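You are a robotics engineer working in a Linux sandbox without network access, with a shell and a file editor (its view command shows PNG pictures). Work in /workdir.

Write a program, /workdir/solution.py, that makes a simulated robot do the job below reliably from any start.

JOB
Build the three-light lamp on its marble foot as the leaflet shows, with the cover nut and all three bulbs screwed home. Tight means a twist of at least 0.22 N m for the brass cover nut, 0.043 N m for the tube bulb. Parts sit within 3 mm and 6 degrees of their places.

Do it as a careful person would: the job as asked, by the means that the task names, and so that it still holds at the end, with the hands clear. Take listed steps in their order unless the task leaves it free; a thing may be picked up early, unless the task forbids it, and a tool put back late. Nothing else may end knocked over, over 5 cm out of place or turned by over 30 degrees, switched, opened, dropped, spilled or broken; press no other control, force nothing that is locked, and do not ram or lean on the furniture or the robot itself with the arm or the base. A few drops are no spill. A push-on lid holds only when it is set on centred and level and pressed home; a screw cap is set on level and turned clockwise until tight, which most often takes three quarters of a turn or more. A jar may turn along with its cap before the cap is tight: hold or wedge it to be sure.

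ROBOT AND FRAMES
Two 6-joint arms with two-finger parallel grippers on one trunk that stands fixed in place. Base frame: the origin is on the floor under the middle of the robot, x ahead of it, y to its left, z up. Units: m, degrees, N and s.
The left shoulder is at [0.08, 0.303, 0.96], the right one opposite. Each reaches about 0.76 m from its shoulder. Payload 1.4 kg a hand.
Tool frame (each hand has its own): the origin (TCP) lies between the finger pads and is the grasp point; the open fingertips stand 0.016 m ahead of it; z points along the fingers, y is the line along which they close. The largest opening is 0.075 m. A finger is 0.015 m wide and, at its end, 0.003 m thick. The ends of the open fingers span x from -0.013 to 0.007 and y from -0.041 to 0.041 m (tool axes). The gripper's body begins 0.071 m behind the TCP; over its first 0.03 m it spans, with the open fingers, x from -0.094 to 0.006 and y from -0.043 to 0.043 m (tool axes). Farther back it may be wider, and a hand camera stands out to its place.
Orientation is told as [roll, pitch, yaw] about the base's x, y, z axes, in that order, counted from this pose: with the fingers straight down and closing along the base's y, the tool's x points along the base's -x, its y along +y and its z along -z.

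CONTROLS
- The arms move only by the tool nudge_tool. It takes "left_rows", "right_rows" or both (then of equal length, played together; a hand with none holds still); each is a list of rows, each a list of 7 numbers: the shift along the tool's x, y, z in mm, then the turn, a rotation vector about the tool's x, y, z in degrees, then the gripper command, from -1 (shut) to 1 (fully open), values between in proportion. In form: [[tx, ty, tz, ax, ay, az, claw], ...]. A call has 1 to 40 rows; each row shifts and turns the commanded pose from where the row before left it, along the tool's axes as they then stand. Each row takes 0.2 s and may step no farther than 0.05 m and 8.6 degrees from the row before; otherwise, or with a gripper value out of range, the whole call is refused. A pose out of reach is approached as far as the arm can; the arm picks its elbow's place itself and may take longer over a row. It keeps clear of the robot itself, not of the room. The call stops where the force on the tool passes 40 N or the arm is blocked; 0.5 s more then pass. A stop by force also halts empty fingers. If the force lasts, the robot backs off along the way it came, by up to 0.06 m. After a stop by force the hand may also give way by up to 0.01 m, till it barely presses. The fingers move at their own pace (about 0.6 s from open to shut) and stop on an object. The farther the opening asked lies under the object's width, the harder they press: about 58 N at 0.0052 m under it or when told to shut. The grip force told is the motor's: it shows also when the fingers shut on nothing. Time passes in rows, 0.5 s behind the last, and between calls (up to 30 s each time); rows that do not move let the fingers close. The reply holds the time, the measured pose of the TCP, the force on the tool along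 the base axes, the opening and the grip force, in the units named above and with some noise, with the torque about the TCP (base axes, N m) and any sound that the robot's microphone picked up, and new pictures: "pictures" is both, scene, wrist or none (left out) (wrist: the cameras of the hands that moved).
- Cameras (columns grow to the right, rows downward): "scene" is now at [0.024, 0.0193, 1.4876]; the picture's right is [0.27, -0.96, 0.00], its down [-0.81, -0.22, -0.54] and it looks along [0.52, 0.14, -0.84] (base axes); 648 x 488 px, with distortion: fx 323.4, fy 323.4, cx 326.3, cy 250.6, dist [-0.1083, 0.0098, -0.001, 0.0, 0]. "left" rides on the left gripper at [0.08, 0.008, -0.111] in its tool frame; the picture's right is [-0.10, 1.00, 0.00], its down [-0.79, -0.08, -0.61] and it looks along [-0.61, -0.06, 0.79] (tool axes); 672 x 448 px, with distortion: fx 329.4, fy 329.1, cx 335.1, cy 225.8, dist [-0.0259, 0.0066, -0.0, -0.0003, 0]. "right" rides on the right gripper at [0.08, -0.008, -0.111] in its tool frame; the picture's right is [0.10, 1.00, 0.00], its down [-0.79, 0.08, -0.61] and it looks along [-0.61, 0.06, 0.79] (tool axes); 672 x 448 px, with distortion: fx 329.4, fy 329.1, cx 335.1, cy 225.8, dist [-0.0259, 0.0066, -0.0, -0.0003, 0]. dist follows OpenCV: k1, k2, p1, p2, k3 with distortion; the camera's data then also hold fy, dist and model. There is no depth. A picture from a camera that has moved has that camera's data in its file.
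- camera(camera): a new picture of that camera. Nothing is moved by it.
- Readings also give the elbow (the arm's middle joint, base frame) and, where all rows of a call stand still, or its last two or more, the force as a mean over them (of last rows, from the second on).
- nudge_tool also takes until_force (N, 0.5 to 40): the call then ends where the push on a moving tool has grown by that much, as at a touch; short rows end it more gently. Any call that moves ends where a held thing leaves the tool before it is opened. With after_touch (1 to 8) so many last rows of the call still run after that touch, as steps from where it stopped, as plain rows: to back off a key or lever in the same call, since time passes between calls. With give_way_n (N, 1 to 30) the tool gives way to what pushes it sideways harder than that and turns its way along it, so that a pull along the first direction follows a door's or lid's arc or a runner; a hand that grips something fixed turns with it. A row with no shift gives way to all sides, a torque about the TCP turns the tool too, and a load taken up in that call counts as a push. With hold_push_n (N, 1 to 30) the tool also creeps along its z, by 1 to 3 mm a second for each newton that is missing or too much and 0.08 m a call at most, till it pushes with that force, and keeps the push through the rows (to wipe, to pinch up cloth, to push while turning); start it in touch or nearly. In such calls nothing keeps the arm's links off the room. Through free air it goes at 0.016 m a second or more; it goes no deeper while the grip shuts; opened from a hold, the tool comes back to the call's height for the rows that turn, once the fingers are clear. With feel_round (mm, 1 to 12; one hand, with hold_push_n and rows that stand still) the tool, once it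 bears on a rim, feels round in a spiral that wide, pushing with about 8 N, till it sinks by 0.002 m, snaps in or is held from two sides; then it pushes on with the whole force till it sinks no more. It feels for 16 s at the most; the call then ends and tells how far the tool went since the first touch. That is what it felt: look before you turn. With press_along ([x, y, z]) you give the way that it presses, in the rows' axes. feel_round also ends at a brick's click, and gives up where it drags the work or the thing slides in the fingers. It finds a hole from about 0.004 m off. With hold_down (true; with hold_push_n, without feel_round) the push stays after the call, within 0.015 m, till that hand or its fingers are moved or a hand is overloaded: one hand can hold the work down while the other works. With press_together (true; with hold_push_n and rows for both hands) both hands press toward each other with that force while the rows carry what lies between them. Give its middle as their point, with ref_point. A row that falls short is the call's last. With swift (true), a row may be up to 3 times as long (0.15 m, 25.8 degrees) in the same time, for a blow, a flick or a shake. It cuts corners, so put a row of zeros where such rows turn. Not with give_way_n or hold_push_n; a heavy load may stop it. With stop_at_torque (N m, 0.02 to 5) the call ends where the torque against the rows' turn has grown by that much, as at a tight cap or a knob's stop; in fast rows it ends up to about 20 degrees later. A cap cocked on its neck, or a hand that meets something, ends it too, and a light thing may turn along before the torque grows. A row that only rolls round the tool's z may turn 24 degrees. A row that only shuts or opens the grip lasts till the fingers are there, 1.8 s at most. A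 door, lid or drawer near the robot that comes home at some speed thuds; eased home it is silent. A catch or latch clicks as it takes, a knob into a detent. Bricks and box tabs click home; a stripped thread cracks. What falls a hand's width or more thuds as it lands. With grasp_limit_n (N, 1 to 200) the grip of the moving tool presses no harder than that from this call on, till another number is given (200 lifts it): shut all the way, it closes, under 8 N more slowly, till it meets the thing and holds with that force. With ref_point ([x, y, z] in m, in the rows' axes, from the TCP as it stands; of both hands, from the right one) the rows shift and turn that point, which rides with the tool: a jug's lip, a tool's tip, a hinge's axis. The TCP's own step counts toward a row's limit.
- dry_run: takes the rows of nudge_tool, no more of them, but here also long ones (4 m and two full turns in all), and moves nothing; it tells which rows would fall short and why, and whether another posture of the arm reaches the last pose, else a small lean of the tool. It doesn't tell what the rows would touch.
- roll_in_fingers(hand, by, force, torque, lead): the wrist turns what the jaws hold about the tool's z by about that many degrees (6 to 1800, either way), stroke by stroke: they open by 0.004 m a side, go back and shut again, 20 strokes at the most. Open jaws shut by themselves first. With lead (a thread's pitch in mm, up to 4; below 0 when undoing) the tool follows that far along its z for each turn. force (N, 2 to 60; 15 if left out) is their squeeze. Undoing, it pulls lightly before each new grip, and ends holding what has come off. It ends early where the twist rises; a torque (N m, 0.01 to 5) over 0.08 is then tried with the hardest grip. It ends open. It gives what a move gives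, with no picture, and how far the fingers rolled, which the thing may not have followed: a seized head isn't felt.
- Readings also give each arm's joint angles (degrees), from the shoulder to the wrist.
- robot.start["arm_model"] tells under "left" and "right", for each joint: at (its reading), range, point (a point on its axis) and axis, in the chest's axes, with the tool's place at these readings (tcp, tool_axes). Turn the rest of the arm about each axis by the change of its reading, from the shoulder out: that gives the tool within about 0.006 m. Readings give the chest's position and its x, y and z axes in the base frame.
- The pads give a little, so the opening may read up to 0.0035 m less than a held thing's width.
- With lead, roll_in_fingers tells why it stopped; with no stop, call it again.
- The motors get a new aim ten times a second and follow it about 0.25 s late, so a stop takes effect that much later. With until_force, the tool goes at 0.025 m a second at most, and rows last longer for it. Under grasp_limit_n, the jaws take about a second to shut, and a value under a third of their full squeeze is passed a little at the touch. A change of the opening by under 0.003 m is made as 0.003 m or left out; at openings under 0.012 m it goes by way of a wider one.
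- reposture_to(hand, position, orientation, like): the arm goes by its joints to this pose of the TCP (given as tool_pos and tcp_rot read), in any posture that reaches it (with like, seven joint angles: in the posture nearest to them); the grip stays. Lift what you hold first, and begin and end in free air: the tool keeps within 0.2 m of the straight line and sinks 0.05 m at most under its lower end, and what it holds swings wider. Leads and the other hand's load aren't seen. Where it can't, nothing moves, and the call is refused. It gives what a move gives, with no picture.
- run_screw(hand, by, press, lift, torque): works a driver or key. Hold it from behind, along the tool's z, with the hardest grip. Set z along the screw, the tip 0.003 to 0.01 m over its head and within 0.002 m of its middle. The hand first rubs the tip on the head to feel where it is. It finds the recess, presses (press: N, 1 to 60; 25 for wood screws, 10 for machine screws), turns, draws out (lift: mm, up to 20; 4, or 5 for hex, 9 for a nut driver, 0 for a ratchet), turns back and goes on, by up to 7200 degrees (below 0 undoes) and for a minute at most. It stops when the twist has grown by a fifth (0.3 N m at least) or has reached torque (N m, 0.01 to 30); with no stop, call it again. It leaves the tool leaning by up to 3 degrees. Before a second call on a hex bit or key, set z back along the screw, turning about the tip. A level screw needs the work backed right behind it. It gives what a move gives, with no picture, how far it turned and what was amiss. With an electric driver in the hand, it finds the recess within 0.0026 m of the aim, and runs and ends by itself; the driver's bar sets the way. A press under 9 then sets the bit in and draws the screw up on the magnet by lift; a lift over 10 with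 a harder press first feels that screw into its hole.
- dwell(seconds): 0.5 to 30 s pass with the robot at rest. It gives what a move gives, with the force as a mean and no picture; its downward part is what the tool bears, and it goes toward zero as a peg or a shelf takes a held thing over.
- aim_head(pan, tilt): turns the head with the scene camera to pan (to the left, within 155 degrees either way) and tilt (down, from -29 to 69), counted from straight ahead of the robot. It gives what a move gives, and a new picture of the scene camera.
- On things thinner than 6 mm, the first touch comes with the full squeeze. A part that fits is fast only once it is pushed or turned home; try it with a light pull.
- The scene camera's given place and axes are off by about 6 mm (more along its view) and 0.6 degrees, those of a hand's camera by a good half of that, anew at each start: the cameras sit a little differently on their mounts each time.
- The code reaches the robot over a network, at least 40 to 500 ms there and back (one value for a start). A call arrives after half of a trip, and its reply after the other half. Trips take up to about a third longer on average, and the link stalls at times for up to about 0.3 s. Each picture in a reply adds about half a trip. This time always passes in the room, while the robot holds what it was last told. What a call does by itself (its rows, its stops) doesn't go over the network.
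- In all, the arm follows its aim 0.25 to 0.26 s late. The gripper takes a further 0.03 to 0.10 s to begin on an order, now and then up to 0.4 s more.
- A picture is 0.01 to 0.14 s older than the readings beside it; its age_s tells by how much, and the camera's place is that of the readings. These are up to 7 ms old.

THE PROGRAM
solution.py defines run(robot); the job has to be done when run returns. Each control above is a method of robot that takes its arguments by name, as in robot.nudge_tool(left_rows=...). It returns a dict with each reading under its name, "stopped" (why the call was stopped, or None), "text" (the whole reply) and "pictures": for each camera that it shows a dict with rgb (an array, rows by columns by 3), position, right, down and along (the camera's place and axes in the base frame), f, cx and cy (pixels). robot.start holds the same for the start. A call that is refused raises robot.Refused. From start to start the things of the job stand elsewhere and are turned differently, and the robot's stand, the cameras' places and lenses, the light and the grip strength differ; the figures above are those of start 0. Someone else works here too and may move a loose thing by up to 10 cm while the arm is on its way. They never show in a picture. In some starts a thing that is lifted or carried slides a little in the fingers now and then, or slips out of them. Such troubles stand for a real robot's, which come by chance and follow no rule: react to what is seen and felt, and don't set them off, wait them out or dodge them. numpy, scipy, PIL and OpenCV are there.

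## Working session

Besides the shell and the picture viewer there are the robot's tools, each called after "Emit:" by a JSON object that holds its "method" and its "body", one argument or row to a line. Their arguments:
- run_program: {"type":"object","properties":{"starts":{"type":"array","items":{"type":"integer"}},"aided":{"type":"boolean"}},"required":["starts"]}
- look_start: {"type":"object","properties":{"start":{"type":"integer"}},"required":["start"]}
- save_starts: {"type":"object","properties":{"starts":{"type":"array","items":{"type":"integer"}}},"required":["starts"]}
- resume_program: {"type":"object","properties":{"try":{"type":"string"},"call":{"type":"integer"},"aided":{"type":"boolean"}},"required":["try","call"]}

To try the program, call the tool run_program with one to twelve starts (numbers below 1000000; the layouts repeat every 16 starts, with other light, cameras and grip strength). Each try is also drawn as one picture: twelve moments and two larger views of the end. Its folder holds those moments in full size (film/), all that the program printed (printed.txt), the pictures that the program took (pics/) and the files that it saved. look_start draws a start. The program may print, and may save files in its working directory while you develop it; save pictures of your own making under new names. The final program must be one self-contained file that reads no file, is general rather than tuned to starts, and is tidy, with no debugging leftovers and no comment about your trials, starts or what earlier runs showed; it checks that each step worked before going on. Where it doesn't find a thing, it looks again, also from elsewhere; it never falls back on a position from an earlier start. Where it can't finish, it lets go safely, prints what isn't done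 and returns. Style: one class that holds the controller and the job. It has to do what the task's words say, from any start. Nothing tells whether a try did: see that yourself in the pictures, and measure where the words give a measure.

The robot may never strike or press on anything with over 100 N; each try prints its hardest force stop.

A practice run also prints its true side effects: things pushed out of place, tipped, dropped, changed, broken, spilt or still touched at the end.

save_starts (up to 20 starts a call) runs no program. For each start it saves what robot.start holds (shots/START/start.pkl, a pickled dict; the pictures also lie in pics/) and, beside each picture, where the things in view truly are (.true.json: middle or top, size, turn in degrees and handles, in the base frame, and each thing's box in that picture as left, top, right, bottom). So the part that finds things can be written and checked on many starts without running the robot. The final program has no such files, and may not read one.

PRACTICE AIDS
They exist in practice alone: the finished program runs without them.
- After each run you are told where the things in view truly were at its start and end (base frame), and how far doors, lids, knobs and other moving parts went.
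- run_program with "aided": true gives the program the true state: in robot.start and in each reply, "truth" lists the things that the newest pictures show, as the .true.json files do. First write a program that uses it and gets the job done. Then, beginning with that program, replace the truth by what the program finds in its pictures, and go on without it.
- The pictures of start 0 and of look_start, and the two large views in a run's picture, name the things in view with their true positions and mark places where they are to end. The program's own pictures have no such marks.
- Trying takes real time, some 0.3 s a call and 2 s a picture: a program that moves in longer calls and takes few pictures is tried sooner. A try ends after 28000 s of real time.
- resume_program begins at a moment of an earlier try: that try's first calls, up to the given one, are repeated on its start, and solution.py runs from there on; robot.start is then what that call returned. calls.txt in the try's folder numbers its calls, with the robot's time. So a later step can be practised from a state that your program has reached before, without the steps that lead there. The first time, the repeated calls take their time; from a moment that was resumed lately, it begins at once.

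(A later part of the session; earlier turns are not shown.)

```bash
cd /workdir && cat src/h_job.py src/g_hand.py
```

```text
    # ------------------------------------------------------------ the job

    def follow(self, part, leg):
        """Takes a thing, if it isn't held yet, and does a leg of its way that ends off the lamp."""
        if not np.isfinite(leg.cost):
            raise Setback(f"no way to move the {part.kind}")
        self.say("leg", part.kind, leg.way, leg.hand, leg.cost)  #D
        if not part.hand:
            self.take(part, leg.hand, leg.hold)
        if leg.way == "table":
            self.set_down(part, leg.T)
        elif leg.way == "air":
            self.hand_over(part, leg)

    def clear(self, part):
        """Moves a part out of the lamp's way."""
        starts = self.start_holds(part)
        ends = {hand: np.where(HOLDS[part.kind].builds, 0, np.inf) for hand in HANDS}
        part.cleared = True
        self.follow(part, self.best_leg(self.plan_relays(part, starts, ends), starts))

    def place_foot(self, foot):
        if norm(foot.T[:2, 3] - self.site[:2, 3]) > 0.02 and not self.lamp():
            starts, room, legs = self.start_holds(foot), self.room(but=[foot]), []
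            for hand, start in starts.items():
                ends = self.hold_costs(hand, "foot", self.site, BACK, room, building=True).reshape(-1, 36)
                tilts, spins = np.divmod(start.index, 36)
                turns = np.arange(-17, 19)
                costs = start.costs[:, None] + ends[tilts[:, None], (spins[:, None] + turns) % 36] + (turns / 9) ** 2
                k, turn = np.unravel_index(costs.argmin(), costs.shape)
                legs.append(Record(way="table", hand=hand, hold=k, cost=costs.min(), T=self.site @ SPINS[turns[turn]]))
            self.follow(foot, self.best_leg(legs, starts))
        foot.stack, foot.perch, foot.tight = STEM, np.eye(4), True
        self.move_lamp(pose(foot.T[:3, 3] - self.site[:3, 3]))

    def bring(self, kind, stack):
        """Does the next leg of the way of a part to its seat."""
        parts = [part for part in self.loose(kind) if part.hand] or self.loose(kind)
        seat = self.seat(kind, stack)
        ends = self.end_holds(parts[0], seat)
        for detours in (False, True):
            leg, part = min([(self.plan_move(part, seat, ends, detours), part) for part in parts], key=lambda pair: pair[0].cost)
            if leg.cost < 6:
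                break
        self.follow(part, leg)
        if leg.way == "direct":
            self.mark(f"mount {kind} {stack}")  #D
            self.mount(part, stack)

    def open_places(self):
        """The kinds and stacks of the parts that aren't home yet, in the leaflet's order, far arms first."""
        stacks = sorted(range(3), key=lambda stack: -round(self.seat("arm", stack)[0, 3], 1)) + [STEM]
        return [(kind, stack) for kind in ["foot", *SEATS] for stack in stacks
                if stack in stacks_of(kind) and not ((part := self.mounted(kind, stack)) and part.tight)]

    def next_step(self):
        kind, stack = self.open_places()[0]
        self.mark(f"{kind} {stack}")  #D
        if self.traces or not (self.mounted(kind, stack) or self.loose(kind)):
            self.seek()
        elif part := self.mounted(kind, stack):
            self.tighten(part)
        elif kind != "foot":
            self.bring(kind, stack)
        else:
            foot = self.loose("foot")[0]
            parts = [part for part in self.parts if part.kind in SEATS and not (foot.hand or self.lamp())]
            part = next((part for part in parts if part.hand), None) or next(
                (part for part in parts if not part.cleared and self.in_the_way(part)), None)
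            self.clear(part) if part else self.place_foot(foot)

    def recover(self):
        """Brings empty hands away from whatever they were at."""
        empty = [hand for hand in HANDS if not self.held(hand)]
        for hand in empty:
            if self.opening[hand] < 0.07:
                self.draw_back(hand, max(self.opening[hand], self.width(hand) + 0.02))
        for hand in empty + empty:
            with suppress(Setback):
                self.park(hand)

    def leave(self):
        """Puts down what is still held, and takes the hands clear."""
        for hand in HANDS:
            with suppress(Setback):
                if part := self.held(hand):
                    self.clear(part)
            with suppress(Setback):
                self.park(hand)

    def work(self):
        left = np.inf
        while self.open_places() and self.setbacks < LIMIT:
            try:
                self.next_step()
            except (Setback, self.robot.Refused) as setback:
                print(f"Setback: {setback}.")
                self.say("SETBACK", setback)  #D
                self.setbacks += 1
                self.recover()
            if len(self.open_places()) < left:
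                self.setbacks, left = 0, len(self.open_places())

    def build(self):
        self.survey()
        for _ in range(2):
            with suppress(Setback):
                if self.missing().keys() - {"block"}:
                    self.seek()
        if not self.loose("foot"):
            print("Not done: the lamp's foot wasn't found.")
            return
        self.site = self.plan_site()
        self.work()
        self.leave()
        self.mark("end")  #D
        left = Counter(kind for kind, _ in self.open_places())
        print("Not done: " + ", ".join(f"{count} x {kind}" for kind, count in left.items()) if left else "The lamp is built.")


def run(robot):
    LampBuilder(robot).build()

    # ------------------------------------------------------------ taking and putting

    def close_on(self, part, hand, index, check):
        """Brings an open hand to a hold and shuts it. `check` finds the thing anew in a picture."""
        holds = HOLDS[part.kind]
        self.travel(hand, part.T @ holds.T[index] @ pose((0, 0, -BACK)), holds.opening[index], pictures="wrist")
        check(part, self.view(hand))
        self.settle(hand, part.T @ holds.T[index] @ pose((0, 0, -0.025)))
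        check(part, self.look(hand))
        tool = part.T @ holds.T[index]
        self.glide(hand, tool, step=0.008)
        if norm(self.tool(hand)[:3, 3] - tool[:3, 3]) > 7.5 * MM:
            raise Setback(f"the fingers met something beside the {part.kind}")
        width = self.grip(hand, 0, SQUEEZE[part.kind])
        self.say("gripped", part.kind, hand, holds.tilt[index] / DEG, (inv(tool) @ self.tool(hand))[:3, 3] / MM,  #D
                 (width - holds.width[index]) / MM, self.reply[f"{hand}_grasp_force"])  #D
        return -6 * MM < width - holds.width[index] < 4.5 * MM

    def attach(self, part, hand, index):
        hold = inv(part.T) @ self.tool(hand)
        part.hold = hold @ pose((0, (inv(hold) @ HOLDS[part.kind].T[index])[1, 3], 0))
        part.hand, part.hold_index, part.width, part.firm = hand, index, self.width(hand), True

    def take(self, part, hand, index):
        """Picks a thing up from where it rests."""
        self.park(OTHER[hand])
        if not self.close_on(part, hand, index, self.check_resting):
            raise Setback(f"the {part.kind} wasn't between the fingers")
        self.attach(part, hand, index)
        self.glide(hand, shifted(self.goal(hand), (BACK + DROOP.get(part.kind, 0)) * UP), step=0.015, pictures="wrist")
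        self.rebase(hand)
        self.check_firm(part, self.view(hand))

    def draw_back(self, hand, opening, **options):
        self.grip(hand, opening)
        self.glide(hand, self.goal(hand) @ pose((0, 0, -BACK)), step=0.02, **options)

    def set_down(self, part, T):
        hand = part.hand
        self.travel(hand, shifted(T, 0.04 * UP) @ part.hold, pictures="wrist")
        self.check_hold(part, self.view(hand))
        self.settle(hand, shifted(T, 0.014 * UP) @ part.hold)
        self.glide(hand, shifted(T, -(4 * MM + DROOP.get(part.kind, 0)) * UP) @ part.hold, step=0.004)
        self.say("set down", (part.T - T)[:3, 3] / MM, turn_between(T, part.T) / DEG, self.reply[f"{hand}_force"])  #D
        part.hand, part.T = None, shifted(T, (part.T - T)[:3, 3] * (1, 1, 0))
        self.draw_back(hand, HOLDS[part.kind].opening[part.hold_index], pictures="wrist")
        self.check_resting(part, self.view(hand))

    def hand_over(self, part, leg):
        giver, taker = part.hand, OTHER[part.hand]

        def check(part, view):
            self.check_grip(giver)
            self.check_hold(part, view)

        self.travel(giver, leg.T @ part.hold, pictures="wrist")
        self.check_firm(part, self.view(giver))
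        if not self.close_on(part, taker, leg.next_hold, check):
            raise Setback(f"the {taker} hand missed the {part.kind}")
        opening = HOLDS[part.kind].opening[part.hold_index]
        self.attach(part, taker, leg.next_hold)
        self.draw_back(giver, opening)
        self.check_hold(part, self.look(taker))
        self.park(giver)

    def over(self, part, seat, height, aside=(0, 0)):
        """The tool's pose that has a held part so high over a seat, which is given from the foot."""
        return self.site @ seat @ pose((*aside, height)) @ part.hold

    def miss(self, part, seat):
        """Where a held part's mouth is, from where it is when seated."""
        mouth = mouth_of(part.kind)
        return carry(inv(self.site @ seat) @ part.T, mouth) - mouth

    def watch(self, part, stack, seat, across):
        """Takes the empty hand to where its camera sees a held part over its seat, across a direction."""
        helper, entry = OTHER[part.hand], SEATS[part.kind][1] * MM
        busy = [self.over(part, seat, height) @ pose((0, 0, -back)) for height, back in ((entry, 0), (0, 0), (0, BACK))]
        plan = self.plan_view(helper, carry(self.site @ seat, mouth_of(part.kind) + entry * UP), 22 * DEG, 0.19,
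                              [np.arctan2(across[1], across[0])], [part, *self.stacked(stack)], busy)
        if np.isfinite(plan.cost):
            with suppress(Setback):
                self.travel(helper, plan.T, WIDE)

    def line_up(self, part, stack, seat):
        """Brings a held part's mouth just over the top of a stack, by views from two sides."""
        hand, entry = part.hand, SEATS[part.kind][1] * MM
        doubt, sure = np.diag([3.5 * MM, 3.5 * MM, 2.5 * MM]) ** 2, False
        across = carry(part.T, mouth_of(part.kind)) - carry(self.tool(hand), CAMERA)
        self.settle(hand, self.over(part, seat, entry + 0.01))
        for look in range(4):
            if not sure:
                self.watch(part, stack, seat, across)
            self.check_firm(part, view := self.look(hand))
            views = [view, self.look_across(part)]
            if not look:
                self.follow_lamp(views)
            for view in views:
                doubt = self.sight(part, stack, view, doubt)
            spreads, ways = np.linalg.eigh(doubt[:2, :2])
            sure, across = spreads[1] < (0.8 * MM) ** 2 or look > 1, ways[:, 1]
            self.say("miss", self.miss(part, seat) / MM, sure)  #D
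            near = norm(self.miss(part, seat)[:2]) < 5 * MM
            if sure or not near:
                self.settle(hand, self.over(part, seat, entry + (4 if sure else 10) * MM))
                doubt = doubt + (0.3 * MM) ** 2 * np.eye(3)
            if sure and near:
                return

    def lower(self, part, seat, depth, press, step):
        """Lowers a held part, feeling round if it stops early. True if a picture shows it under that depth."""
        hand, turns = part.hand, np.arange(24) * 55 * DEG
        spiral = np.linspace(1.5, 4.5, 24)[:, None] * MM * np.c_[np.cos(turns), np.sin(turns)]
        for feel in (False, True):
            poses, top = [self.goal(hand)], self.miss(part, seat)[2]
            if feel:
                poses += [self.over(part, seat, top + MM)] + [self.over(part, seat, top - 3.5 * MM, at) for at in spiral]
                poses += [self.over(part, seat, top - 4 * MM)]
            poses += self.line(poses[-1], self.over(part, seat, depth - press), step)
            self.play({hand: poses[1:]}, pictures="wrist")
            self.check_hold(part, self.view(hand))
            self.say("felt" if feel else "lowered", (self.miss(part, seat) - depth * UP) / MM, self.reply[f"{hand}_force"])  #D
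            if not part.firm or self.miss(part, seat)[2] < depth:
                return part.firm
        return False

    def make_way(self, hand, T):
        """Takes the other hand off, if the robot would hold this one back from T for it."""
        step = inv(self.aim[hand]) @ self.in_motor_terms(hand, T)
        row = [*step[:3, 3] / MM, *turn_between(np.eye(4), step) / DEG, 1]
        if "other arm" in self.robot.dry_run(**{f"{hand}_rows": [[float(value) for value in row]]})["text"]:
            self.say("make way")  #D
            self.park(OTHER[hand])

    def mount(self, part, stack):
        """Lowers a held part onto its seat, and lets go once it is seen there."""
        hand, kind = part.hand, part.kind
        entry, stop = SEATS[kind][1] * MM, first_perch(kind)[2, 3] * (kind in THREADS)
        for attempt in range(3):
            turn, cost = self.best_turn(part, self.seat(kind, stack))
            if not np.isfinite(cost):
                raise Setback(f"the {kind} can't be brought to its seat as it is held")
            if not attempt:
                seat = seat_on(np.eye(4), kind, stack) @ turn
                self.travel(hand, self.over(part, seat, entry + 0.025))
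            self.line_up(part, STEM if kind == "arm" else stack, seat)
            self.make_way(hand, self.over(part, seat, stop - 0.02))
            if self.lower(part, seat, entry - 4 * MM, 6 * MM, 3 * MM) and self.lower(part, seat, stop + 4 * MM, 9 * MM, 7 * MM):
                break
            self.look(OTHER[hand])  #D
            self.glide(hand, self.over(part, seat, entry + 0.012), step=0.008)
        else:
            if self.setbacks and kind != "bulb":        # it may sit otherwise in the fingers than is thought
                self.clear(part)
                self.lose(part, "doesn't go on, and is to be taken anew")
            raise Setback(f"the {kind} doesn't go on")
        part.stack, part.tight, part.perch = stack, kind not in THREADS, first_perch(kind)
        part.hand, part.T = None, self.seat(kind, stack) @ part.perch
        self.draw_back(hand, HOLDS[kind].opening[part.hold_index], pictures="wrist")
        self.check_seat(part, [self.view(hand), self.look(OTHER[hand])])

    def tighten(self, part):
        """Turns a nut or a bulb clockwise, stroke by stroke, till it is seen home and goes no farther."""
        thread, (hand, hold, sweep) = THREADS[part.kind], self.plan_strokes(part)
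        width = GRIPS[part.kind][0][1] * MM
        opening, lowest, stops, idle, beyond = width + 18 * MM, np.inf, 0, 0, 0

        def at(angle, press=0.0):
            return self.seat(part.kind, part.stack) @ upright(0, 0, part.perch[2, 3] - press * MM, -angle) @ hold

        self.park(OTHER[hand])
        self.travel(hand, at(0) @ pose((0, 0, -BACK)), opening, pictures="wrist")
        self.check_seat(part, [self.view(hand)])
        self.settle(hand, at(0) @ pose((0, 0, -0.025)))
        self.glide(hand, at(0), step=0.008, pictures="wrist")
        while True:
            height = self.check_seat(part, [self.view(hand)])
            home = height < thread.home * MM
            if height < lowest - 0.7 * MM:
                lowest, idle = height, 0
            part.tight = home and (stops >= 2 or beyond > thread.slip)
            if part.tight or stops > 3 or idle > 720 * DEG:
                break
            self.play({hand: [at(0), 0.0]}, grasp_limit_n=thread.squeeze)
            if abs(self.width(hand) - width) > 4 * MM:
                raise Setback(f"the {part.kind} isn't between the fingers")
            angles = np.linspace(0, sweep, int(sweep / (8 * DEG)) + 2)[1:]
            free = self.play({hand: [at(angle, thread.press * min(1, angle / (25 * DEG))) for angle in angles] + [at(sweep)]},
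                             stop_at_torque=thread.twist)
            angle = -turn_between(at(0), self.tool(hand))[2]
            stops, idle, beyond = 0 if free else stops + 1, idle + max(angle, 20 * DEG), home * (beyond + angle)
            self.say("stroke", angle / DEG, stops, self.width(hand) / MM, (self.tool(hand) - at(angle))[:3, 3] / MM, self.reply[f"{hand}_force"], self.reply[f"{hand}_moment"] @ UP * 100)  #D
            self.grip(hand, opening)
            self.say("opened", (self.tool(hand) - at(angle))[:3, 3] / MM)  #D
            back = [at(share * angle) for share in 1 - eased(int(abs(angle) / (14 * DEG)) + 2)]
            self.play({hand: back + back[-1:]}, swift=True, pictures="wrist")
            self.say("back", (self.tool(hand) - at(0))[:3, 3] / MM)  #D
        self.draw_back(hand, opening)
        if not part.tight:
            raise Setback(f"the {part.kind} doesn't come tight")
```

```bash
cd /workdir && cat src/d_look.py src/f_skill.py
```

```text
    # ------------------------------------------------------------ looking

    def view(self, hand):
        picture = self.reply["pictures"][hand]
        view = Record(hand=hand, rgb=picture["rgb"], given=camera_pose(picture), dist=np.array(picture["dist"], float),
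                      K=np.array([[picture["f"], 0, picture["cx"]], [0, picture["fy"], picture["cy"]], [0, 0, 1]]),
                      q=self.joints(hand), read=self.read_pose(hand), widths={h: self.width(h) for h in HANDS},
                      readings={h: (self.joints(h), self.read_pose(h)) for h in HANDS})
        return prepare(self.placed(view))

    def look(self, hand):
        self.reply = {**self.reply, "pictures": self.robot.camera(camera=hand)["pictures"]}
        return self.view(hand)

    def placed(self, view, T=None):
        """Sets where a view's camera and the hands were."""
        tools = {hand: self.correction(hand, q) @ read for hand, (q, read) in view.readings.items()}
        tool = tools[view.hand]
        view.T = seated(tool @ inv(view.read) @ view.given, tool, self.errors[view.hand][6:12])
        if T is not None:
            tools[view.hand], view.T = T @ inv(view.T) @ tool, T
        view.hands = [shape for hand in HANDS for shape in hand_shapes(tools[hand], view.widths[hand])]
        view.open = 1 - painted(view, view.hands)
        return view

    def look_round(self):
        """Takes both cameras over the empty-handed round of stations."""
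        views = []
        for stations in zip(*SURVEY.values()):
            ways = {hand: self.swing(hand, self.goal(hand), station(*s)) for hand, s in zip(SURVEY, stations)}
            self.play({hand: way + way[-1:] * 2 for hand, way in ways.items()}, pictures="wrist")
            views += [self.view(hand) for hand in HANDS]
        return views

    def shapes(self, *but):
        return [(SHAPES[part.kind], part.T) for part in self.parts if not any(part is b for b in but)]

    def loose(self, kind):
        return [part for part in self.parts if part.kind == kind and part.stack is None]

    def missing(self):
        counts = {kind: count - sum(part.kind == kind for part in self.parts) for kind, count in COUNTS.items()}
        return {kind: count for kind, count in counts.items() if count}

    def add_missing(self, views, region, rests):
        """Finds what it can of the missing things. One find may lead to the next, as from the block to a bulb in it."""
        while self.missing() and (things := find_things(views, self.bare, region, self.missing(), self.shapes(), rests)):
            self.parts += [Record(kind=thing.kind, T=thing.T, hand=None, stack=None, cleared=False) for thing in things]
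            self.say('found', [(t.kind, round(t.share, 2), round(lean_of(t.T) / DEG)) for t in things if len(things) < 5], self.missing())  #D

    def strike_off(self, part):
        self.parts = [other for other in self.parts if other is not part]

    def refit(self, views, region, lift=1.5 * MM):
        """Fits the things that rest in a region anew, and strikes off those that the views show to be gone."""
        for part in self.parts:
            if part.stack is None and not part.hand and region[cells_at(part.T[:3, 3])]:
                others = self.shapes(part)
                found = locate(best_views(views, SHAPES[part.kind], part.T, 4, others), part.kind, part.T, 2 * MM, others,
                               lift, any_yaw=part.kind == "bulb")
                self.say("refit", part.kind, found.share, round(found.length), (found.T - part.T)[:3, 3] / MM)  #D
                if found.length > 150 and found.share > 0.4:
                    part.T = found.T
                elif found.length > 150:
                    self.strike_off(part)

    def survey(self):
        """Learns the arms' errors, finds the things, and maps the table."""
        views = self.look_round()
        self.errors = bundle_adjust(views)
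        self.map_table(views)

    def map_table(self, views):
        self.bare = {hand: table_hue([view for view in views if view.hand == hand]) for hand in HANDS}
        self.region = work_region(bare_table(views, self.bare))
        self.add_missing(views, self.region, usual_rests)
        self.refit(views, self.region, 3 * MM)
        self.level = levelling(self.parts)
        for view in views:
            self.placed(view, self.level @ view.T)
        for part in self.parts:
            part.T = grounded(part.kind, shifted(part.T, carry(self.level, part.T[:3, 3]) - part.T[:3, 3]))
        self.refit(views, self.region, MM)
        self.add_missing(views, self.region, usual_rests)
        self.top = self.free = bare_table(views, self.bare)
        self.map_clutter()

    def map_clutter(self):
        """What is neither bare table nor one of the job's things is taken for an obstacle."""
        free = self.free | (distance_to(np.any([footprint(*thing) for thing in self.shapes()], 0)) < 0.012)
        holes = ndimage.label(~free)[0]
        self.free = free | (np.bincount(holes.ravel()) < 100)[holes]
        self.clutter = clutter(self.free, self.top)

    # ------------------------------------------------------------ keeping track of things

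    def lamp(self, but=None):
        return [part for part in self.parts if part.stack is not None and part is not but]

    def stacked(self, stack, but=None):
        return [part for part in self.lamp(but) if part.stack == stack]

    def mounted(self, kind, stack):
        return next((part for part in self.stacked(stack) if part.kind == kind), None)

    def seat(self, kind, stack):
        return seat_on(self.site, kind, stack)

    def move_lamp(self, move):
        self.site, nut = move @ self.site, self.mounted("nut", STEM)
        for part in self.lamp():
            if nut and part.kind == "arm":      # the nut's last turn lifts the arms
                part.perch = between(np.eye(4), HANGING, 0 if nut.tight else np.clip(nut.perch[2, 3] / (1.3 * MM) - 0.5, 0, 1))
            part.T = self.seat(part.kind, part.stack) @ part.perch

    def fit_parts(self, views, parts, free, start=np.eye(4)):
        """The move that lays some of the lamp's parts on what the views show."""
        shape = joined([(SHAPES[part.kind], part.T) for part in parts])
        others = [(SHAPES[part.kind], (np.eye(4) if part.stack is None else start) @ part.T)
                  for part in self.parts if not any(part is member for member in parts)]
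        found = search(views, shape, start, free, others)
        self.show(views, shape, found, others, f"parts{len(parts)}")  #D
        return found

    def follow_lamp(self, views, but=None):
        """Finds where the lamp now stands: work on it may have shifted or turned it."""
        self.move_lamp(upright(*self.site[:2, 3], TABLE, yaw_of(self.site)) @ inv(self.site))
        parts, middle = self.lamp(but), self.site[:3, 3]
        keyed, tries = any(part.kind in SYMMETRY for part in parts), []
        free = freedom(middle, np.diag([3, 3, 1.5]) * MM, [2 * keyed * DEG * UP])
        for view, yaw in [(view, 0) for view in views] + [(views[-1], yaw) for yaw in range(-60, 60, 8) if keyed]:
            tries.append(self.fit_parts([view], parts, free, turned(np.eye(4), yaw * DEG * UP, middle)))
            if not yaw and tries[-1].share > 0.45 and tries[-1].length > 150:
                break
        found = max(tries, key=lambda found: found.share * min(found.length, 150))
        self.say("lamp", (carry(found.T, middle) - middle) / MM, yaw_of(found.T) / DEG, found.share, len(tries))  #D
        if found.share < 0.33:
            self.lose(self.mounted("foot", STEM), "isn't where it was")
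        self.move_lamp(found.T)

    def fit_stack(self, view, stack, but=None, shifts=np.diag([2, 2, 1.2]) * MM):
        parts = self.stacked(stack, but)
        keyed = any(part.kind in SYMMETRY for part in parts)
        return self.fit_parts([view], parts, freedom(self.seat("foot", stack)[:3, 3], shifts, np.diag([0.6, 0.6, 1.5 * keyed]) * DEG))

    def fit_held(self, views, part, slack=1.0, move=np.eye(4)):
        tool, T = self.tool(part.hand), move @ part.T
        axes = slack * tool[:3, :3].T
        turns = list(axes * np.array([[1.2], [3], [1.2]]) * DEG) + [3 * DEG * T[:3, 2]] * (part.kind in SYMMETRY)
        free = freedom(tool[:3, 3], axes * np.array([[2], [0.8], [2]]) * MM, turns)
        found = search(views, SHAPES[part.kind], T, free, self.shapes(part))
        self.show(views, SHAPES[part.kind], found, self.shapes(part), f"held {part.kind}")  #D
        return found

    def fit_near(self, view, parts, move, point):
        """Makes a move of some parts exact round a point."""
        shape = joined([(SHAPES[part.kind], move @ part.T) for part in parts], point, 0.034)
        found = fit([view], shape, np.eye(4), freedom(point, 0.5 * MM * np.eye(3), 0.5 * DEG * np.eye(3)), self.shapes(*parts), reach=1.6)
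        shape.corners = shape.spots  #D
        self.show([view], shape, found, self.shapes(*parts), "near")  #D
        return found.T @ move

    def note_hold(self, part, T):
        self.say("hold moved", part.kind, (inv(self.tool(part.hand)) @ T)[:3, 3] / MM - inv(part.hold)[:3, 3] / MM,  #D
                 turn_between(part.T, T) @ self.tool(part.hand)[:3, :3] / DEG)  #D
        part.T, part.hold = T, inv(T) @ self.tool(part.hand)

    def look_across(self, part):
        """The empty hand's view of a held part, set so that it shows the part where the holding hand has it."""
        view, shape = self.look(OTHER[part.hand]), SHAPES[part.kind]
        middle = carry(part.T, shape.middle)
        across = linalg.null_space([middle - view.T[:3, 3]]).T
        found = search([view], shape, part.T, freedom(middle, 3 * MM * across, 0.7 * DEG * np.eye(3)), self.shapes(part))
        self.show([view], shape, found, self.shapes(part), "across")  #D
        return self.placed(view, shifted(view.T, middle - carry(found.T, shape.middle))) if found.share > 0.35 else view

    def sight(self, part, stack, view, doubt):
        """Places the lamp by how a view shows it under a held part, which tells little along the line of sight.

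        Takes and returns the covariance of the lamp's place."""
        mouth, shifts = mouth_of(part.kind), np.linalg.cholesky(doubt + MM ** 2 * np.eye(3)).T
        below, held = self.fit_stack(view, stack, shifts=shifts), self.fit_held([view], part)
        if min(below.share, held.share) < 0.35 or min(below.length, held.length) < 100:
            return doubt
        point, at = carry(part.T, mouth), carry(held.T, mouth)
        stand = self.fit_near(view, self.stacked(stack), below.T, at - 0.01 * UP)
        seen = carry(inv(stand) @ self.fit_near(view, [part], held.T @ inv(part.T), at + 0.005 * UP) @ part.T, mouth)
        free = np.vstack([below.free, held.free])
        free = np.vstack([free[:, :3] + np.cross(free[:, 3:], point), 7 * MM * unit(point - view.T[:3, 3]), 0.2 * MM * np.eye(3)])
        gain = doubt @ np.linalg.inv(doubt + free.T @ free)
        self.move_lamp(pose(gain @ (point - seen)))
        self.say("sight", view.hand, (point - seen) / MM, gain @ (point - seen) / MM, np.sqrt(np.linalg.eigvalsh((doubt - gain @ doubt)[:2, :2])) / MM)  #D
        return doubt - gain @ doubt

    def held(self, hand):
        return next((part for part in self.parts if part.hand == hand), None)

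    def lose(self, part, why):
        """Strikes a thing off the list, to be looked for."""
        self.strike_off(part)
        self.traces.append(part.T[:3, 3])
        raise Setback(f"the {part.kind} {why}")

    def check_grip(self, hand):
        if (part := self.held(hand)) and self.width(hand) < min(0.6 * part.width, part.width - 5 * MM):
            self.lose(part, "slipped out of the fingers")

    def check_hold(self, part, view):
        """Finds how a thing now sits in the fingers. The hold is firm if it is seen about where it was taken."""
        self.check_grip(part.hand)
        tool, needed = self.tool(part.hand), 0.39 if part.kind == "bulb" else 0.5
        fits = [self.fit_held([view], part)]
        if fits[0].share < 0.55:
            fits.append(self.fit_held([view], part, 3))
        if likeliest(fits).share < needed:
            down = tool[:3, 1] * tool[2, 1] - UP
            fits += [self.fit_held([view], part, 2, turned(pose(slide * MM * down), swing * DEG * tool[:3, 1], tool[:3, 3]))
                     for slide in (0, 12, 24) for swing in (0, -20, 20)]
        if (found := likeliest(fits)).share > 0.35:
            self.note_hold(part, found.T)
        part.firm = found.share > needed and norm((part.hold - HOLDS[part.kind].T[part.hold_index])[:3, 3]) < 14 * MM

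    def check_firm(self, part, view):
        self.check_hold(part, view)
        if not part.firm:
            raise Setback(f"the {part.kind} has shifted in the fingers")

    def check_resting(self, part, view):
        """Finds how a thing now rests where it was last seen."""
        others = self.shapes(part)
        found = locate([view], part.kind, part.T, 3 * MM, others)
        self.show([view], SHAPES[part.kind], found, others, f"rest {part.kind}")  #D
        self.say("rests", part.kind, (found.T - part.T)[:3, 3] / MM)  #D
        if found.share < 0.42:
            self.lose(part, "isn't where it was")
        part.T = found.T

    def fit_seated(self, part, views, lean=0.0):
        """A mounted part's pose over its seat, by the view that shows it best."""
        tries = []
        for view in views:
            below = self.fit_stack(view, STEM if part.kind == "arm" else part.stack, but=part).T
            others = [(SHAPES[other.kind], below @ other.T) for other in self.lamp(part)]
            free = freedom(carry(below @ part.T, mouth_of(part.kind)), np.diag([1.5, 1.5, 2.5 + 15 * lean]) * MM,
                           np.diag([lean, lean, 2 * DEG * (part.kind in SYMMETRY)]))
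            found = search([view], SHAPES[part.kind], below @ part.T, free, others)
            self.show([view], SHAPES[part.kind], found, others, "seated")  #D
            found.T = inv(below @ self.seat(part.kind, part.stack)) @ found.T
            self.say("seated", found.T[:3, 3] / MM, lean_of(found.T) / DEG, found.share, round(found.length))  #D
            tries.append(found)
        return max(tries, key=lambda found: found.share * min(found.length, 300) ** 0.5)

    def check_seat(self, part, views):
        """Makes sure that a part sits where it was put. Returns how far a screwed part has still to go."""
        self.follow_lamp(views, but=part)
        found = self.fit_seated(part, views)
        if found.share < 0.45:
            found = max(found, self.fit_seated(part, views, 10 * DEG), key=lambda found: found.share)
        if found.share < 0.35:
            self.lose(part, "isn't on its seat")
        height = found.T[2, 3]
        if height - first_perch(part.kind)[2, 3] > 4.5 * MM or lean_of(found.T) > 8 * DEG:
            part.T, part.stack = self.seat(part.kind, part.stack) @ found.T, None
            raise Setback(f"the {part.kind} isn't down on its seat")
        if part.kind in THREADS:
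            part.perch = pose(height * UP)
        return height

    def add_mounted(self, kind, stack):
        """Looks whether a lost part has come down on its seat."""
        part = Record(kind=kind, hand=None, stack=stack, cleared=True, tight=kind not in THREADS, perch=first_perch(kind))
        part.T = self.seat(kind, stack) @ part.perch
        if views := self.look_at(carry(part.T, SHAPES[kind].middle), 25 * DEG, 0.2, 2):
            self.follow_lamp(views)
            part.T = self.seat(kind, stack) @ part.perch
            if any((found := self.fit_seated(part, views, lean)).share > 0.55 and found.length > 100 for lean in (0, 10 * DEG)):
                self.parts.append(part)
                self.check_seat(part, views)

    def look_at(self, point, rise, distance, looks):
        """Views of a point from several sides, by the hands that are empty."""
        views, bearings = [], []
        for _ in range(looks):
            plans = {hand: self.plan_view(hand, point, rise, distance, bearings) for hand in HANDS if not self.held(hand)}
            hand = min(plans, key=lambda hand: plans[hand].cost + 4 * (point[1] * SIDE[hand] < 0))
            if np.isfinite(plans[hand].cost):
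                bearings.append(plans[hand].bearing)
                with suppress(Setback):
                    self.travel(hand, plans[hand].T, WIDE, pictures="wrist")
                    views.append(self.view(hand))
        return views

    def seek(self):
        """Looks for what is missing: where it was last, on its seat, then all over the table."""
        near = [np.r_[trace[:2], TABLE] for trace in self.traces]
        spots = [np.array([x, y, TABLE]) for y in np.arange(-0.4, 0.8, 0.16) for x in (0.28, 0.46)]
        views, self.traces = [], []
        for points, looks in ((near, 3), (spots, 1)):
            views += [view for point in points for view in self.look_at(point, 45 * DEG, 0.27, looks)]
            if views:
                distance = np.min([norm(MAP - point[:2]) for point in points], 0)
                self.refit(views, distance < 0.13)
                self.add_missing(views, self.region & (distance < 0.22), all_rests)
                self.map_clutter()
            if points is near and self.mounted("foot", STEM):
                kind, stack = self.open_places()[0]
                if kind in self.missing() and not self.mounted(kind, stack):
                    self.add_mounted(kind, stack)
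            if not self.missing().keys() - {"block"}:
                return
        raise Setback(f"can't find {', '.join(self.missing())}")
```

```bash
cd /workdir && cat src/b2_fit.py src/b3_find.py
```

```text
# ---------------------------------------------------------------- fitting shapes to pictures

def prepare(view):
    """Adds to a view its tones (light and two colour differences) and a map of its edges' directions."""
    r, g, b = np.moveaxis(np.sqrt((view.rgb.astype(np.float32) + 6) / 261), -1, 0)
    view.tones = np.dstack([cv2.GaussianBlur((r + 2 * g + b) / 4, (0, 0), 0.6),
                            cv2.GaussianBlur(np.dstack([r - g, 0.6 * (b - g)]), (0, 0), 0.9)])
    gx, gy = (cv2.Scharr(view.tones, cv2.CV_32F, *d, scale=1 / 32) for d in ((1, 0), (0, 1)))
    xx, xy, yy = (gx * gx).sum(-1), (gx * gy).sum(-1), (gy * gy).sum(-1)
    view.grain = max(float(np.sqrt(np.percentile(xx + yy, 30))), 0.002)
    view.ridges = np.dstack([xx - yy, 2 * xy]) / (xx + yy + (3 * view.grain) ** 2)[..., None]
    return view


def painted(view, things):
    """Which pixels the things, given as (shape, pose), cover."""
    mask = np.zeros(view.rgb.shape[:2], np.uint8)
    for shape, T in things:
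        pixels, depth = project(view, carry(T, shape.facets.reshape(-1, 3)))
        for facet in np.int32(pixels.reshape(-1, 4, 2)[depth.reshape(-1, 4).min(1) > 0.01]):
            cv2.fillConvexPoly(mask, facet, 1)
    return mask


def sample(image, pixels):
    flat = np.float32(pixels).reshape(-1, pixels.shape[-2], 2)
    found = [cv2.remap(image, flat[k:k + 30000], None, cv2.INTER_LINEAR) for k in range(0, len(flat), 30000)]
    return np.concatenate(found).reshape(pixels.shape[:-1] + image.shape[2:])


def in_picture(view, pixels, depth):
    size = np.array(view.rgb.shape[1::-1])
    return (depth > 0.03) & (np.abs(pixels - size / 2) < size / 2 - 4).all(-1)


def hidden(eye, points, things):
    """Which points lie behind one of the things, given as (shape, pose)."""
    covered = np.zeros(len(points), bool)
    for shape, T in things:
        local = carry(inv(T), np.vstack([eye, points]))
        rays, middle = local[1:] - local[0], shape.middle - local[0]
        near = np.flatnonzero(~covered & (norm(np.cross(unit(rays), middle)) < shape.radius))
        if len(near):
            facets = shape.facets - local[0]
            offset = (facets.mean(1) * shape.normals).sum(1)
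            facets, planes = facets[offset < -1e-6], (shape.normals / np.minimum(offset, -1e-6)[:, None])[offset < -1e-6]
            walls = np.cross(facets, np.roll(facets, -1, 1))
            hit = np.float32(rays[near] - 1.5 * MM * unit(rays[near])) @ np.float32(planes.T) > 1
            for k in range(4):
                hit &= np.float32(rays[near]) @ np.float32(walls[:, k].T) <= 0
            covered[near] = hit.any(1)
    return covered


def outline(view, shape, T, others=(), most=300):
    """Spots on the shape's edges that show in the view, and the pixels of edge that each stands for."""
    eye = carry(inv(T), view.T[:3, 3])
    facing = (shape.sides @ (eye - shape.spots)[..., None])[..., 0] > 0
    spots = np.flatnonzero((facing[:, 0] != facing[:, 1]) | (shape.crease & facing[:, 0]))
    points = carry(T, shape.spots[spots])
    pixels, depth = project(view, points)
    run = project(view, points + shape.along[spots] @ T[:3, :3].T * shape.lengths[spots, None])[0] - pixels
    keep = np.flatnonzero(in_picture(view, pixels, depth) & (norm(run) > 0.2))
    stride = max(1.0, len(keep) / (2 * most))
    keep = keep[np.arange(0, len(keep) - 0.5, stride).astype(int)]
    keep = keep[~hidden(view.T[:3, 3], points[keep], [*view.hands, *others, (shape, T)])]
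    return Record(spots=spots[keep], points=shape.spots[spots[keep]], weights=stride * norm(run[keep]),
                  normals=unit(run[keep]) @ [[0, 1], [-1, 0]])


def agreement(ridges, line, pixels):
    """How well an outline at these pixels lies on a picture's edges: the sum over its length, each pixel up to 1."""
    x, y = line.normals.T
    found = sample(ridges, pixels)
    return found.reshape(found.shape[:-2] + (-1,)) @ np.float32(np.c_[x * x - y * y, 2 * x * y] * line.weights[:, None]).ravel()


def freedom(about, shifts=(), turns=()):
    """The ways a thing may have moved, one a row: shifts, and turns about a point, each of its likely size."""
    return np.array([np.r_[s, 0, 0, 0] for s in shifts] + [np.r_[np.cross(about, t), t] for t in turns])


def screwed(twist):
    motion = np.zeros((4, 4))
    motion[:3, :3], motion[:3, 3] = skew(twist[3:]), twist[:3]
    return linalg.expm(motion)


def edge_misses(view, line, T, reach):
    """How far along its normal each spot of an outline finds an edge, and how clearly."""
    steps = np.arange(-np.ceil(2 * reach) - 1, np.ceil(2 * reach) + 1.1, 0.5)
    pixels = project(view, carry(T, line.points))[0][:, None] + steps[:, None] * line.normals[:, None]
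    across = line.normals[:, None] @ [[0, 1], [-1, 0]]
    tones = sum(sample(view.tones, pixels + k * across) for k in (-1, 0, 1)) / 3
    slope = norm(tones[:, 2:] - tones[:, :-2])
    peak = (slope[:, 1:-1] >= slope[:, :-2]) & (slope[:, 1:-1] > slope[:, 2:])
    merit = peak * np.sqrt(slope[:, 1:-1]) * np.exp(-0.5 * (steps[2:-2] / reach) ** 2)
    best, rows = merit.argmax(1) + 1, np.arange(len(merit))
    a, b, c = (slope[rows, best + k] for k in (-1, 0, 1))
    misses = steps[best + 1] + np.clip(0.25 * (a - c) / np.minimum(a - 2 * b + c, -1e-9), -0.5, 0.5)
    return misses, peak.any(1) * b * b / (b * b + (4 * view.grain) ** 2)


def fit(views, shape, T, free, others=(), start=None, reach=2.5):
    """Moves a shape from T, in the ways that are free, till it lies on the edges in the views.

    Returns its pose, the freedom that is left, the share of its outline found and that outline's length."""
    amounts = np.zeros(len(free)) if start is None else np.array(start, float)
    for step in range(9):
        now = screwed(amounts @ free) @ T
        if step % 3 == 0:
            lines = [(view, line) for view in views if len((line := outline(view, shape, now, others)).points)]
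        H, pull, width = np.eye(len(free)), -amounts, max(1.0, reach * 0.8 ** step)
        for view, line in lines:
            points = carry(now, line.points)
            rates = (line.normals[:, None] @ pixel_rates(view.T, view.K[0, 0], points))[:, 0]
            rates = np.c_[rates, np.cross(points, rates)] @ free.T
            misses, clear = edge_misses(view, line, now, width)
            weights = 0.5 * line.weights * clear / (1 + (1.6 * misses / width) ** 2) ** 2
            H, pull = H + rates.T @ (weights[:, None] * rates), pull + rates.T @ (weights * misses)
        amounts = amounts + np.linalg.solve(H, pull)
    now, length = screwed(amounts @ free) @ T, sum(line.weights.sum() for _, line in lines)
    found = sum(agreement(view.ridges, line, project(view, carry(now, line.points))[0]) for view, line in lines)
    return Record(T=now, free=np.linalg.solve(np.linalg.cholesky(H), free), amounts=amounts,
                  share=float(found / max(length, 1)), length=length)


def likeliest(fits):
    """The fit that explains most. Outline that a fit hides counts as poorly found, so hiding a dim edge doesn't pay."""
    longest = max(found.length for found in fits) + 1
    return max(fits, key=lambda found: (found.share - 0.25) * found.length / longest - 0.006 * found.amounts @ found.amounts)


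def search(views, shape, T, free, others=(), span=2.5, tries=3):
    """Like fit, but first scans the three freedoms that show most, out to `span` times their likely size."""
    lines = [(view, line) for view in views if len((line := outline(view, shape, T, others, 50)).points)]
    if not lines:
        return Record(T=T, free=free, amounts=np.zeros(len(free)), share=0.0, length=0.0)
    rates = []
    for view, line in lines:
        points = carry(T, line.points)
        rates.append(pixel_rates(view.T, view.K[0, 0], points) @ (free[:, :3].T - skew(points) @ free[:, 3:].T))
    across = np.vstack([(line.normals[:, None] @ rate)[:, 0] for (_, line), rate in zip(lines, rates)])
    _, sizes, ways = np.linalg.svd(across / np.sqrt(len(across)))
    steps = [int(min(span * size / 1.2, most)) for size, most in zip(sizes, (16, 12, 4))]
    grid = np.stack(np.meshgrid(*[np.arange(-n, n + 1) * span / max(n, 1) for n in steps], indexing="ij"), -1)
    amounts = grid @ ways[:len(steps)]
    merit = sum(agreement(cv2.GaussianBlur(view.ridges, (0, 0), 0.9), line,
                          np.float32(project(view, carry(T, line.points))[0])
                          + np.tensordot(np.float32(amounts), np.float32(rate), (-1, -1)))
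                for (view, line), rate in zip(lines, rates))
    merit = merit / sum(line.weights.sum() for _, line in lines) - 0.008 * (grid ** 2).sum(-1)
    peaks = np.argwhere((merit == ndimage.maximum_filter(merit, 3)) & (merit >= min(0.6 * merit.max() - 0.03, merit.max())))
    peaks = sorted(map(tuple, peaks), key=lambda peak: -merit[peak])[:tries]
    return likeliest([fit(views, shape, T, free, others, amounts[peak]) for peak in peaks])


# ---------------------------------------------------------------- finding things on the table

TABLE = 0.74
CELL = 5 * MM
MAP = np.stack(np.meshgrid(np.arange(0.12, 0.76, CELL), np.arange(-0.58, 0.92, CELL), indexing="ij"), -1)
COUNTS = {"foot": 1, "block": 1, "column": 1, "hub": 1, "nut": 1, "arm": 3, "cup": 3, "sleeve": 3, "shade": 3,
          "bulb": 3}
SYMMETRY = {"hub": 120 * DEG, "arm": 360 * DEG, "block": 180 * DEG}
LYING = pose((0, 0, 0), (0, np.pi / 2, 0))


def grounded(kind, T):
    """T at the height at which the thing rests on the table, or an upright bulb in a hole of the block."""
    raised = 4 * MM * (kind == "bulb" and T[2, 2] > 0.9)
    return shifted(T, (TABLE + raised - carry(T, SHAPES[kind].corners)[:, 2].min()) * UP)


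def resting(kind, attitude):
    """The pose of a thing that rests in this attitude with its middle over the origin."""
    return grounded(kind, shifted(attitude, -carry(attitude, SHAPES[kind].middle)))


def usual_rests(kind):
    return [resting(kind, LYING if kind == "bulb" else np.eye(4))]


def all_rests(kind):
    """Also the attitudes in which a thing may lie after a fall: those that keep its weight lowest."""
    if kind in ("bulb", "foot", "block"):
        return usual_rests(kind)
    shape = SHAPES[kind]
    pitch, spin = np.meshgrid(np.arange(30, 181, 2), np.arange(0, 360, 6) if kind == "arm" else [0], indexing="ij")
    attitudes = pose(turn=np.multiply.outer(pitch * DEG, (0, 1, 0))) @ pose(turn=np.multiply.outer(spin * DEG, UP))
    height = -(attitudes[..., 2, :3] @ (shape.corners - shape.centre).T).min(-1)
    low = np.argwhere(height == ndimage.minimum_filter(height, (21, 9), mode=("nearest", "wrap")))
    return usual_rests(kind) + [resting(kind, attitudes[i, j]) for i, j in low
                                if i > 0 and (pitch[i, j] < 180 or kind != "arm")]


def hues(view):
    r, g, b = np.moveaxis(np.log(cv2.GaussianBlur(view.rgb, (0, 0), 1.2).astype(np.float32) + 10), -1, 0)
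    return np.dstack([r - g, b - g, g])


def table_hue(views):
    """The commonest colour where the table must be."""
    cells = MAP[36:80:2, 76:220:2].reshape(-1, 2)
    found = []
    for view in views:
        pixels, depth = project(view, np.c_[cells, np.full(len(cells), TABLE)])
        found.append(sample(hues(view), pixels)[in_picture(view, pixels, depth) & (sample(view.open, pixels) > 0)])
    found = np.vstack(found)
    counts, us, vs = np.histogram2d(found[:, 0], found[:, 1], np.arange(-0.4, 0.4, 0.01))
    i, j = np.unravel_index(ndimage.gaussian_filter(counts, 1).argmax(), counts.shape)
    return np.median(found[norm(found[:, :2] - (us[i] + 0.005, vs[j] + 0.005)) < 0.03], 0)


def paint_odds(view, bare):
    """For each pixel, how well it suits each paint. `bare` is the table's colour in this camera."""
    u, v, light = np.moveaxis(hues(view) - np.float32(bare), -1, 0)

    def over(value, soft):
        return np.clip(0.5 + value / (2 * soft), 0, 1)

    pale = over(u - 0.032, 0.012) * over(0.2 - u, 0.03)
    white = pale * over(v + 0.25, 0.05) * over(light + 0.55, 0.25)
    return np.dstack([over(-v - 0.9 * u - 0.1 - 0.1 * over(0.3 - light, 0.2), 0.06) * over(u - 0.03, 0.02),
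                      over(u + v - 0.25, 0.1) * over(u - 0.2, 0.06),
                      over(v - u - 0.35, 0.12),
                      white,
                      np.maximum(pale * over(v - 0.01, 0.02) * over(-0.15 - light, 0.2), over(-1.6 - light, 0.25)),
                      white * over(light + 0.1, 0.3),
                      over(0.034 - abs(u), 0.012) * over(0.09 - abs(v), 0.03) * over(light + 1.8, 0.2)])


def votes(views, bare, layers):
    """For each cell over the table, layer by layer, the mean of what the views show there."""
    points = np.float32(np.concatenate(np.broadcast_arrays(MAP[None], np.array(layers)[:, None, None, None]), -1)[..., :3])
    total, weight = np.zeros(points.shape[:3] + (7,), np.float32), np.zeros(points.shape[:3], np.float32)
    for view in views:
        pixels, depth = project(view, points[0])
        near = (norm(points[0] - view.T[:3, 3]) < 0.6) & (depth > 0) & (np.abs(pixels - (336, 224)) < 480).all(-1)
        if near.any():
            pixels, depth = project(view, points[:, near])
            share = in_picture(view, pixels, depth) * sample(view.open, pixels) / norm(points[:, near] - view.T[:3, 3]) ** 3
            odds = paint_odds(view, bare[view.hand])
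            total[:, near] += np.concatenate([sample(odds[..., :4].copy(), pixels), sample(odds[..., 4:].copy(), pixels)],
                                             -1) * share[..., None]
            weight[:, near] += share
    return total / (weight[..., None] + 2)


def bare_table(views, bare):
    """The cells of the map in which the table's top shows."""
    labels = ndimage.label(ndimage.binary_opening(votes(views, bare, [TABLE])[0, ..., BARE] > 0.4))[0]
    return labels == 1 + np.bincount(labels[labels > 0], minlength=2)[1:].argmax()


def cells_at(points):
    """The index, into the map, of the cells under these points."""
    cells = np.clip(np.round((points[..., :2] - MAP[0, 0]) / CELL).astype(int), 0, np.array(MAP.shape[:2]) - 1)
    return tuple(np.moveaxis(cells, -1, 0))


def distance_to(cells):
    return ndimage.distance_transform_edt(~cells) * CELL


def work_region(top):
    """The open part of the table with all that stands in it or at its rim."""
    filled = ndimage.binary_fill_holes(distance_to(top) <= 0.025)
    return distance_to(distance_to(~filled) > 0.07) < 0.095


def hull_of(cells):
    hull = np.zeros(MAP.shape[:2], np.uint8)
    return cv2.fillConvexPoly(hull, cv2.convexHull(np.int32(cells[:, ::-1])), 1) > 0


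def footprint(shape, T):
    """The cells of the map that a thing covers."""
    cells = np.zeros(MAP.shape[:2], np.uint8)
    for facet in np.int32(np.round((carry(T, shape.facets)[..., 1::-1] - MAP[0, 0, ::-1]) / CELL)):
        cv2.fillConvexPoly(cells, facet, 1)
    return cells > 0


def colour_guesses(volume, region, kind, rest, most):
    """The poses at which a thing best suits the colours seen, and stands out from what is round it."""
    shape = SHAPES[kind]
    shown = shape.areas * (shape.paints != STEEL) * (shape.normals[:, 2] > 0.5 if kind == "block" else 1)
    picks = np.searchsorted(np.cumsum(shown), (np.arange(40) + 0.5) / 40 * shown.sum())
    a, b = (np.arange(40) * np.array([[0.618], [0.414]]) + 0.5) % 1
    probes = (np.array([a * b, (1 - a) * b, (1 - a) * (1 - b), a * (1 - b)]).T[:, None] @ shape.facets[picks])[:, 0]
    shell = probes + 11 * MM * shape.normals[picks]
    outside = (cKDTree(shape.spots).query(shell)[0] > 8 * MM) | (kind == "block")
    if kind == "block":     # its top stands out from the table round it, and from its holes
        shell = probes * (1, 1, 0) / np.abs(probes[:, :2] / (0.09, 0.032)).max(1)[:, None] + probes * UP
        shell[::2] = np.resize([(x, 0, 17) for x in HOLES], (20, 3)) * MM
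    turn = SYMMETRY.get(kind, 0) * (kind != "hub") if abs(rest[2, 2]) > 0.99 else 2 * np.pi
    poses = pose(turn=np.outer(np.arange(0, max(turn, 1e-6), 10 * DEG), UP)) @ rest

    def mean(points, paints):
        cells = np.round((points - (0, 0, TABLE + CELL / 2)) / CELL).astype(int)
        found = [volume[paint, min(max(k, 0), volume.shape[1] - 1), 24 + i:, 24 + j:][:MAP.shape[0], :MAP.shape[1]]
                 for (i, j, k), paint in zip(cells, paints) if k >= -1]
        return sum(found) / len(found)

    merits = np.array([mean(carry(T, probes - 2 * MM * shape.normals[picks]), shape.paints[picks])
                       - mean(carry(T, shell[outside]), shape.paints[picks][outside]) for T in poses])
    merit = merits.max(0) * region
    peaks = np.argwhere((merit == ndimage.maximum_filter(merit, 5)) & (merit > 0.06))
    peaks = sorted(map(tuple, peaks), key=lambda peak: -merit[peak])[:most]
    return [(shifted(poses[merits[:, i, j].argmax()], (*MAP[i, j], 0)), merit[i, j]) for i, j in peaks]


def best_views(views, shape, T, count, others=()):
    middle = carry(T, shape.middle)
    near = sorted([view for view in views if in_picture(view, *project(view, middle))],
                  key=lambda view: norm(view.T[:3, 3] - middle))[:2 * count + 1]
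    return sorted(near, key=lambda view: -outline(view, shape, T, others, 40).weights.sum())[:count]


def is_round(kind, T):
    """Whether a thing looks the same however it is turned about the vertical."""
    return kind not in SYMMETRY and abs(T[2, 2]) > 0.98


def locate(views, kind, T, shift, others=(), lift=1.5 * MM, any_yaw=False):
    """Fits a thing that rests near T."""
    shape = SHAPES[kind]
    middle = carry(T, 35 * MM * UP if kind == "bulb" else shape.middle)
    free = freedom(middle, np.diag([shift, shift, lift]), [] if is_round(kind, T) else [(8 if any_yaw else 5) * DEG * UP])
    yaws = {"hub": np.arange(0, 120, 24), "bulb": [0, 180]}.get(kind, [0]) if any_yaw and not is_round(kind, T) else [0]
    return likeliest([search(views, shape, turned(T, yaw * DEG * UP, middle), free, others, tries=1 + 2 * (len(yaws) < 3))
                      for yaw in yaws])


def find_things(views, bare, region, wanted, known, rests):
    """Finds up to the wanted number of each kind in a region of the map, away from the known (shape, pose) pairs."""
    volume = np.moveaxis(votes(views, bare, TABLE + CELL * (np.arange(16) + 0.5)), -1, 0)
    taken = []
    for shape, T in known:
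        cells, heights = footprint(shape, T), carry(T, shape.corners)[:, 2] - TABLE
        if heights.min() < 0.01:
            volume[:, :int(heights.max() / CELL) + 1, cells] = 0
            taken += [cells] * (shape is not SHAPES["block"])
    region = region & ~np.any([np.zeros_like(region), *taken], 0)
    volume = np.pad(volume, ((0, 0), (0, 0), (24, 24), (24, 24)))
    guesses = []
    for kind, count in wanted.items():
        starts = [start for rest in rests(kind) for start in colour_guesses(volume, region, kind, rest, 2 * count + 4)]
        if kind == "bulb":
            starts += [(grounded(kind, T @ pose((x * MM, 0, 0))), 0.5)
                       for shape, T in known if shape is SHAPES["block"] for x in HOLES]
        for T, colour in starts:
            found = locate(best_views(views, SHAPES[kind], T, 3, known), kind, T, 3 * MM, known, any_yaw=True)
            guesses.append(Record(kind=kind, T=found.T, share=found.share, colour=colour,
                                  merit=(found.share + 0.3 * min(colour, 0.5)) * min(1, found.length / 150)))
    things = []
    for guess in sorted(guesses, key=lambda g: -g.merit):
        if guess.merit > 0.55 and sum(t.kind == guess.kind for t in things) < wanted[guess.kind]:
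            cells = footprint(SHAPES[guess.kind], guess.T)
            if guess.kind == "block" or all((cells & c).sum() <= 0.25 * min(cells.sum(), c.sum()) for c in taken):
                things.append(guess)
                taken += [cells] * (guess.kind != "block")
    find_things.guesses = guesses  #D
    return things


def levelling(things):
    """The move that takes the plane on which the things stand to the table's height."""
    feet = np.array([t.T[:3, 3] for t in things if t.kind != "bulb"]) - (0.4, 0.2, TABLE)
    rates, weights = np.c_[np.ones(len(feet)), feet[:, :2]], np.ones(len(feet))
    for _ in range(5):
        plane = np.linalg.solve(rates.T @ (weights[:, None] * rates) + np.diag([0.01, 0.005, 0.005]),
                                rates.T @ (weights * feet[:, 2]))
        weights = 1 / (1 + ((rates @ plane - feet[:, 2]) / MM) ** 2)
    return turned(pose((0, 0, -plane[0])), (-plane[2], plane[1], 0), (0.4, 0.2, TABLE))


def clutter(free, top):
    """Points on all that may stand where the table's top doesn't show: the farther in, the higher it may be."""
    cells = np.argwhere(top)
    depth = np.minimum(distance_to(free), distance_to(~hull_of(np.vstack([cells, cells + (80, 12)]))) - 2 * CELL)
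    height = np.clip(3 * depth + 40 * depth ** 2, 0, 0.3) * (depth > 0)
    levels = np.arange(CELL, 0.3, CELL)
    solid = height[..., None] >= levels
    i, j, k = np.nonzero(solid & ~ndimage.binary_erosion(np.pad(solid, ((0, 0), (0, 0), (0, 1))), border_value=1)[..., :-1])
    return thinned(np.c_[MAP[i, j], TABLE + levels[k]], 8 * MM)
```

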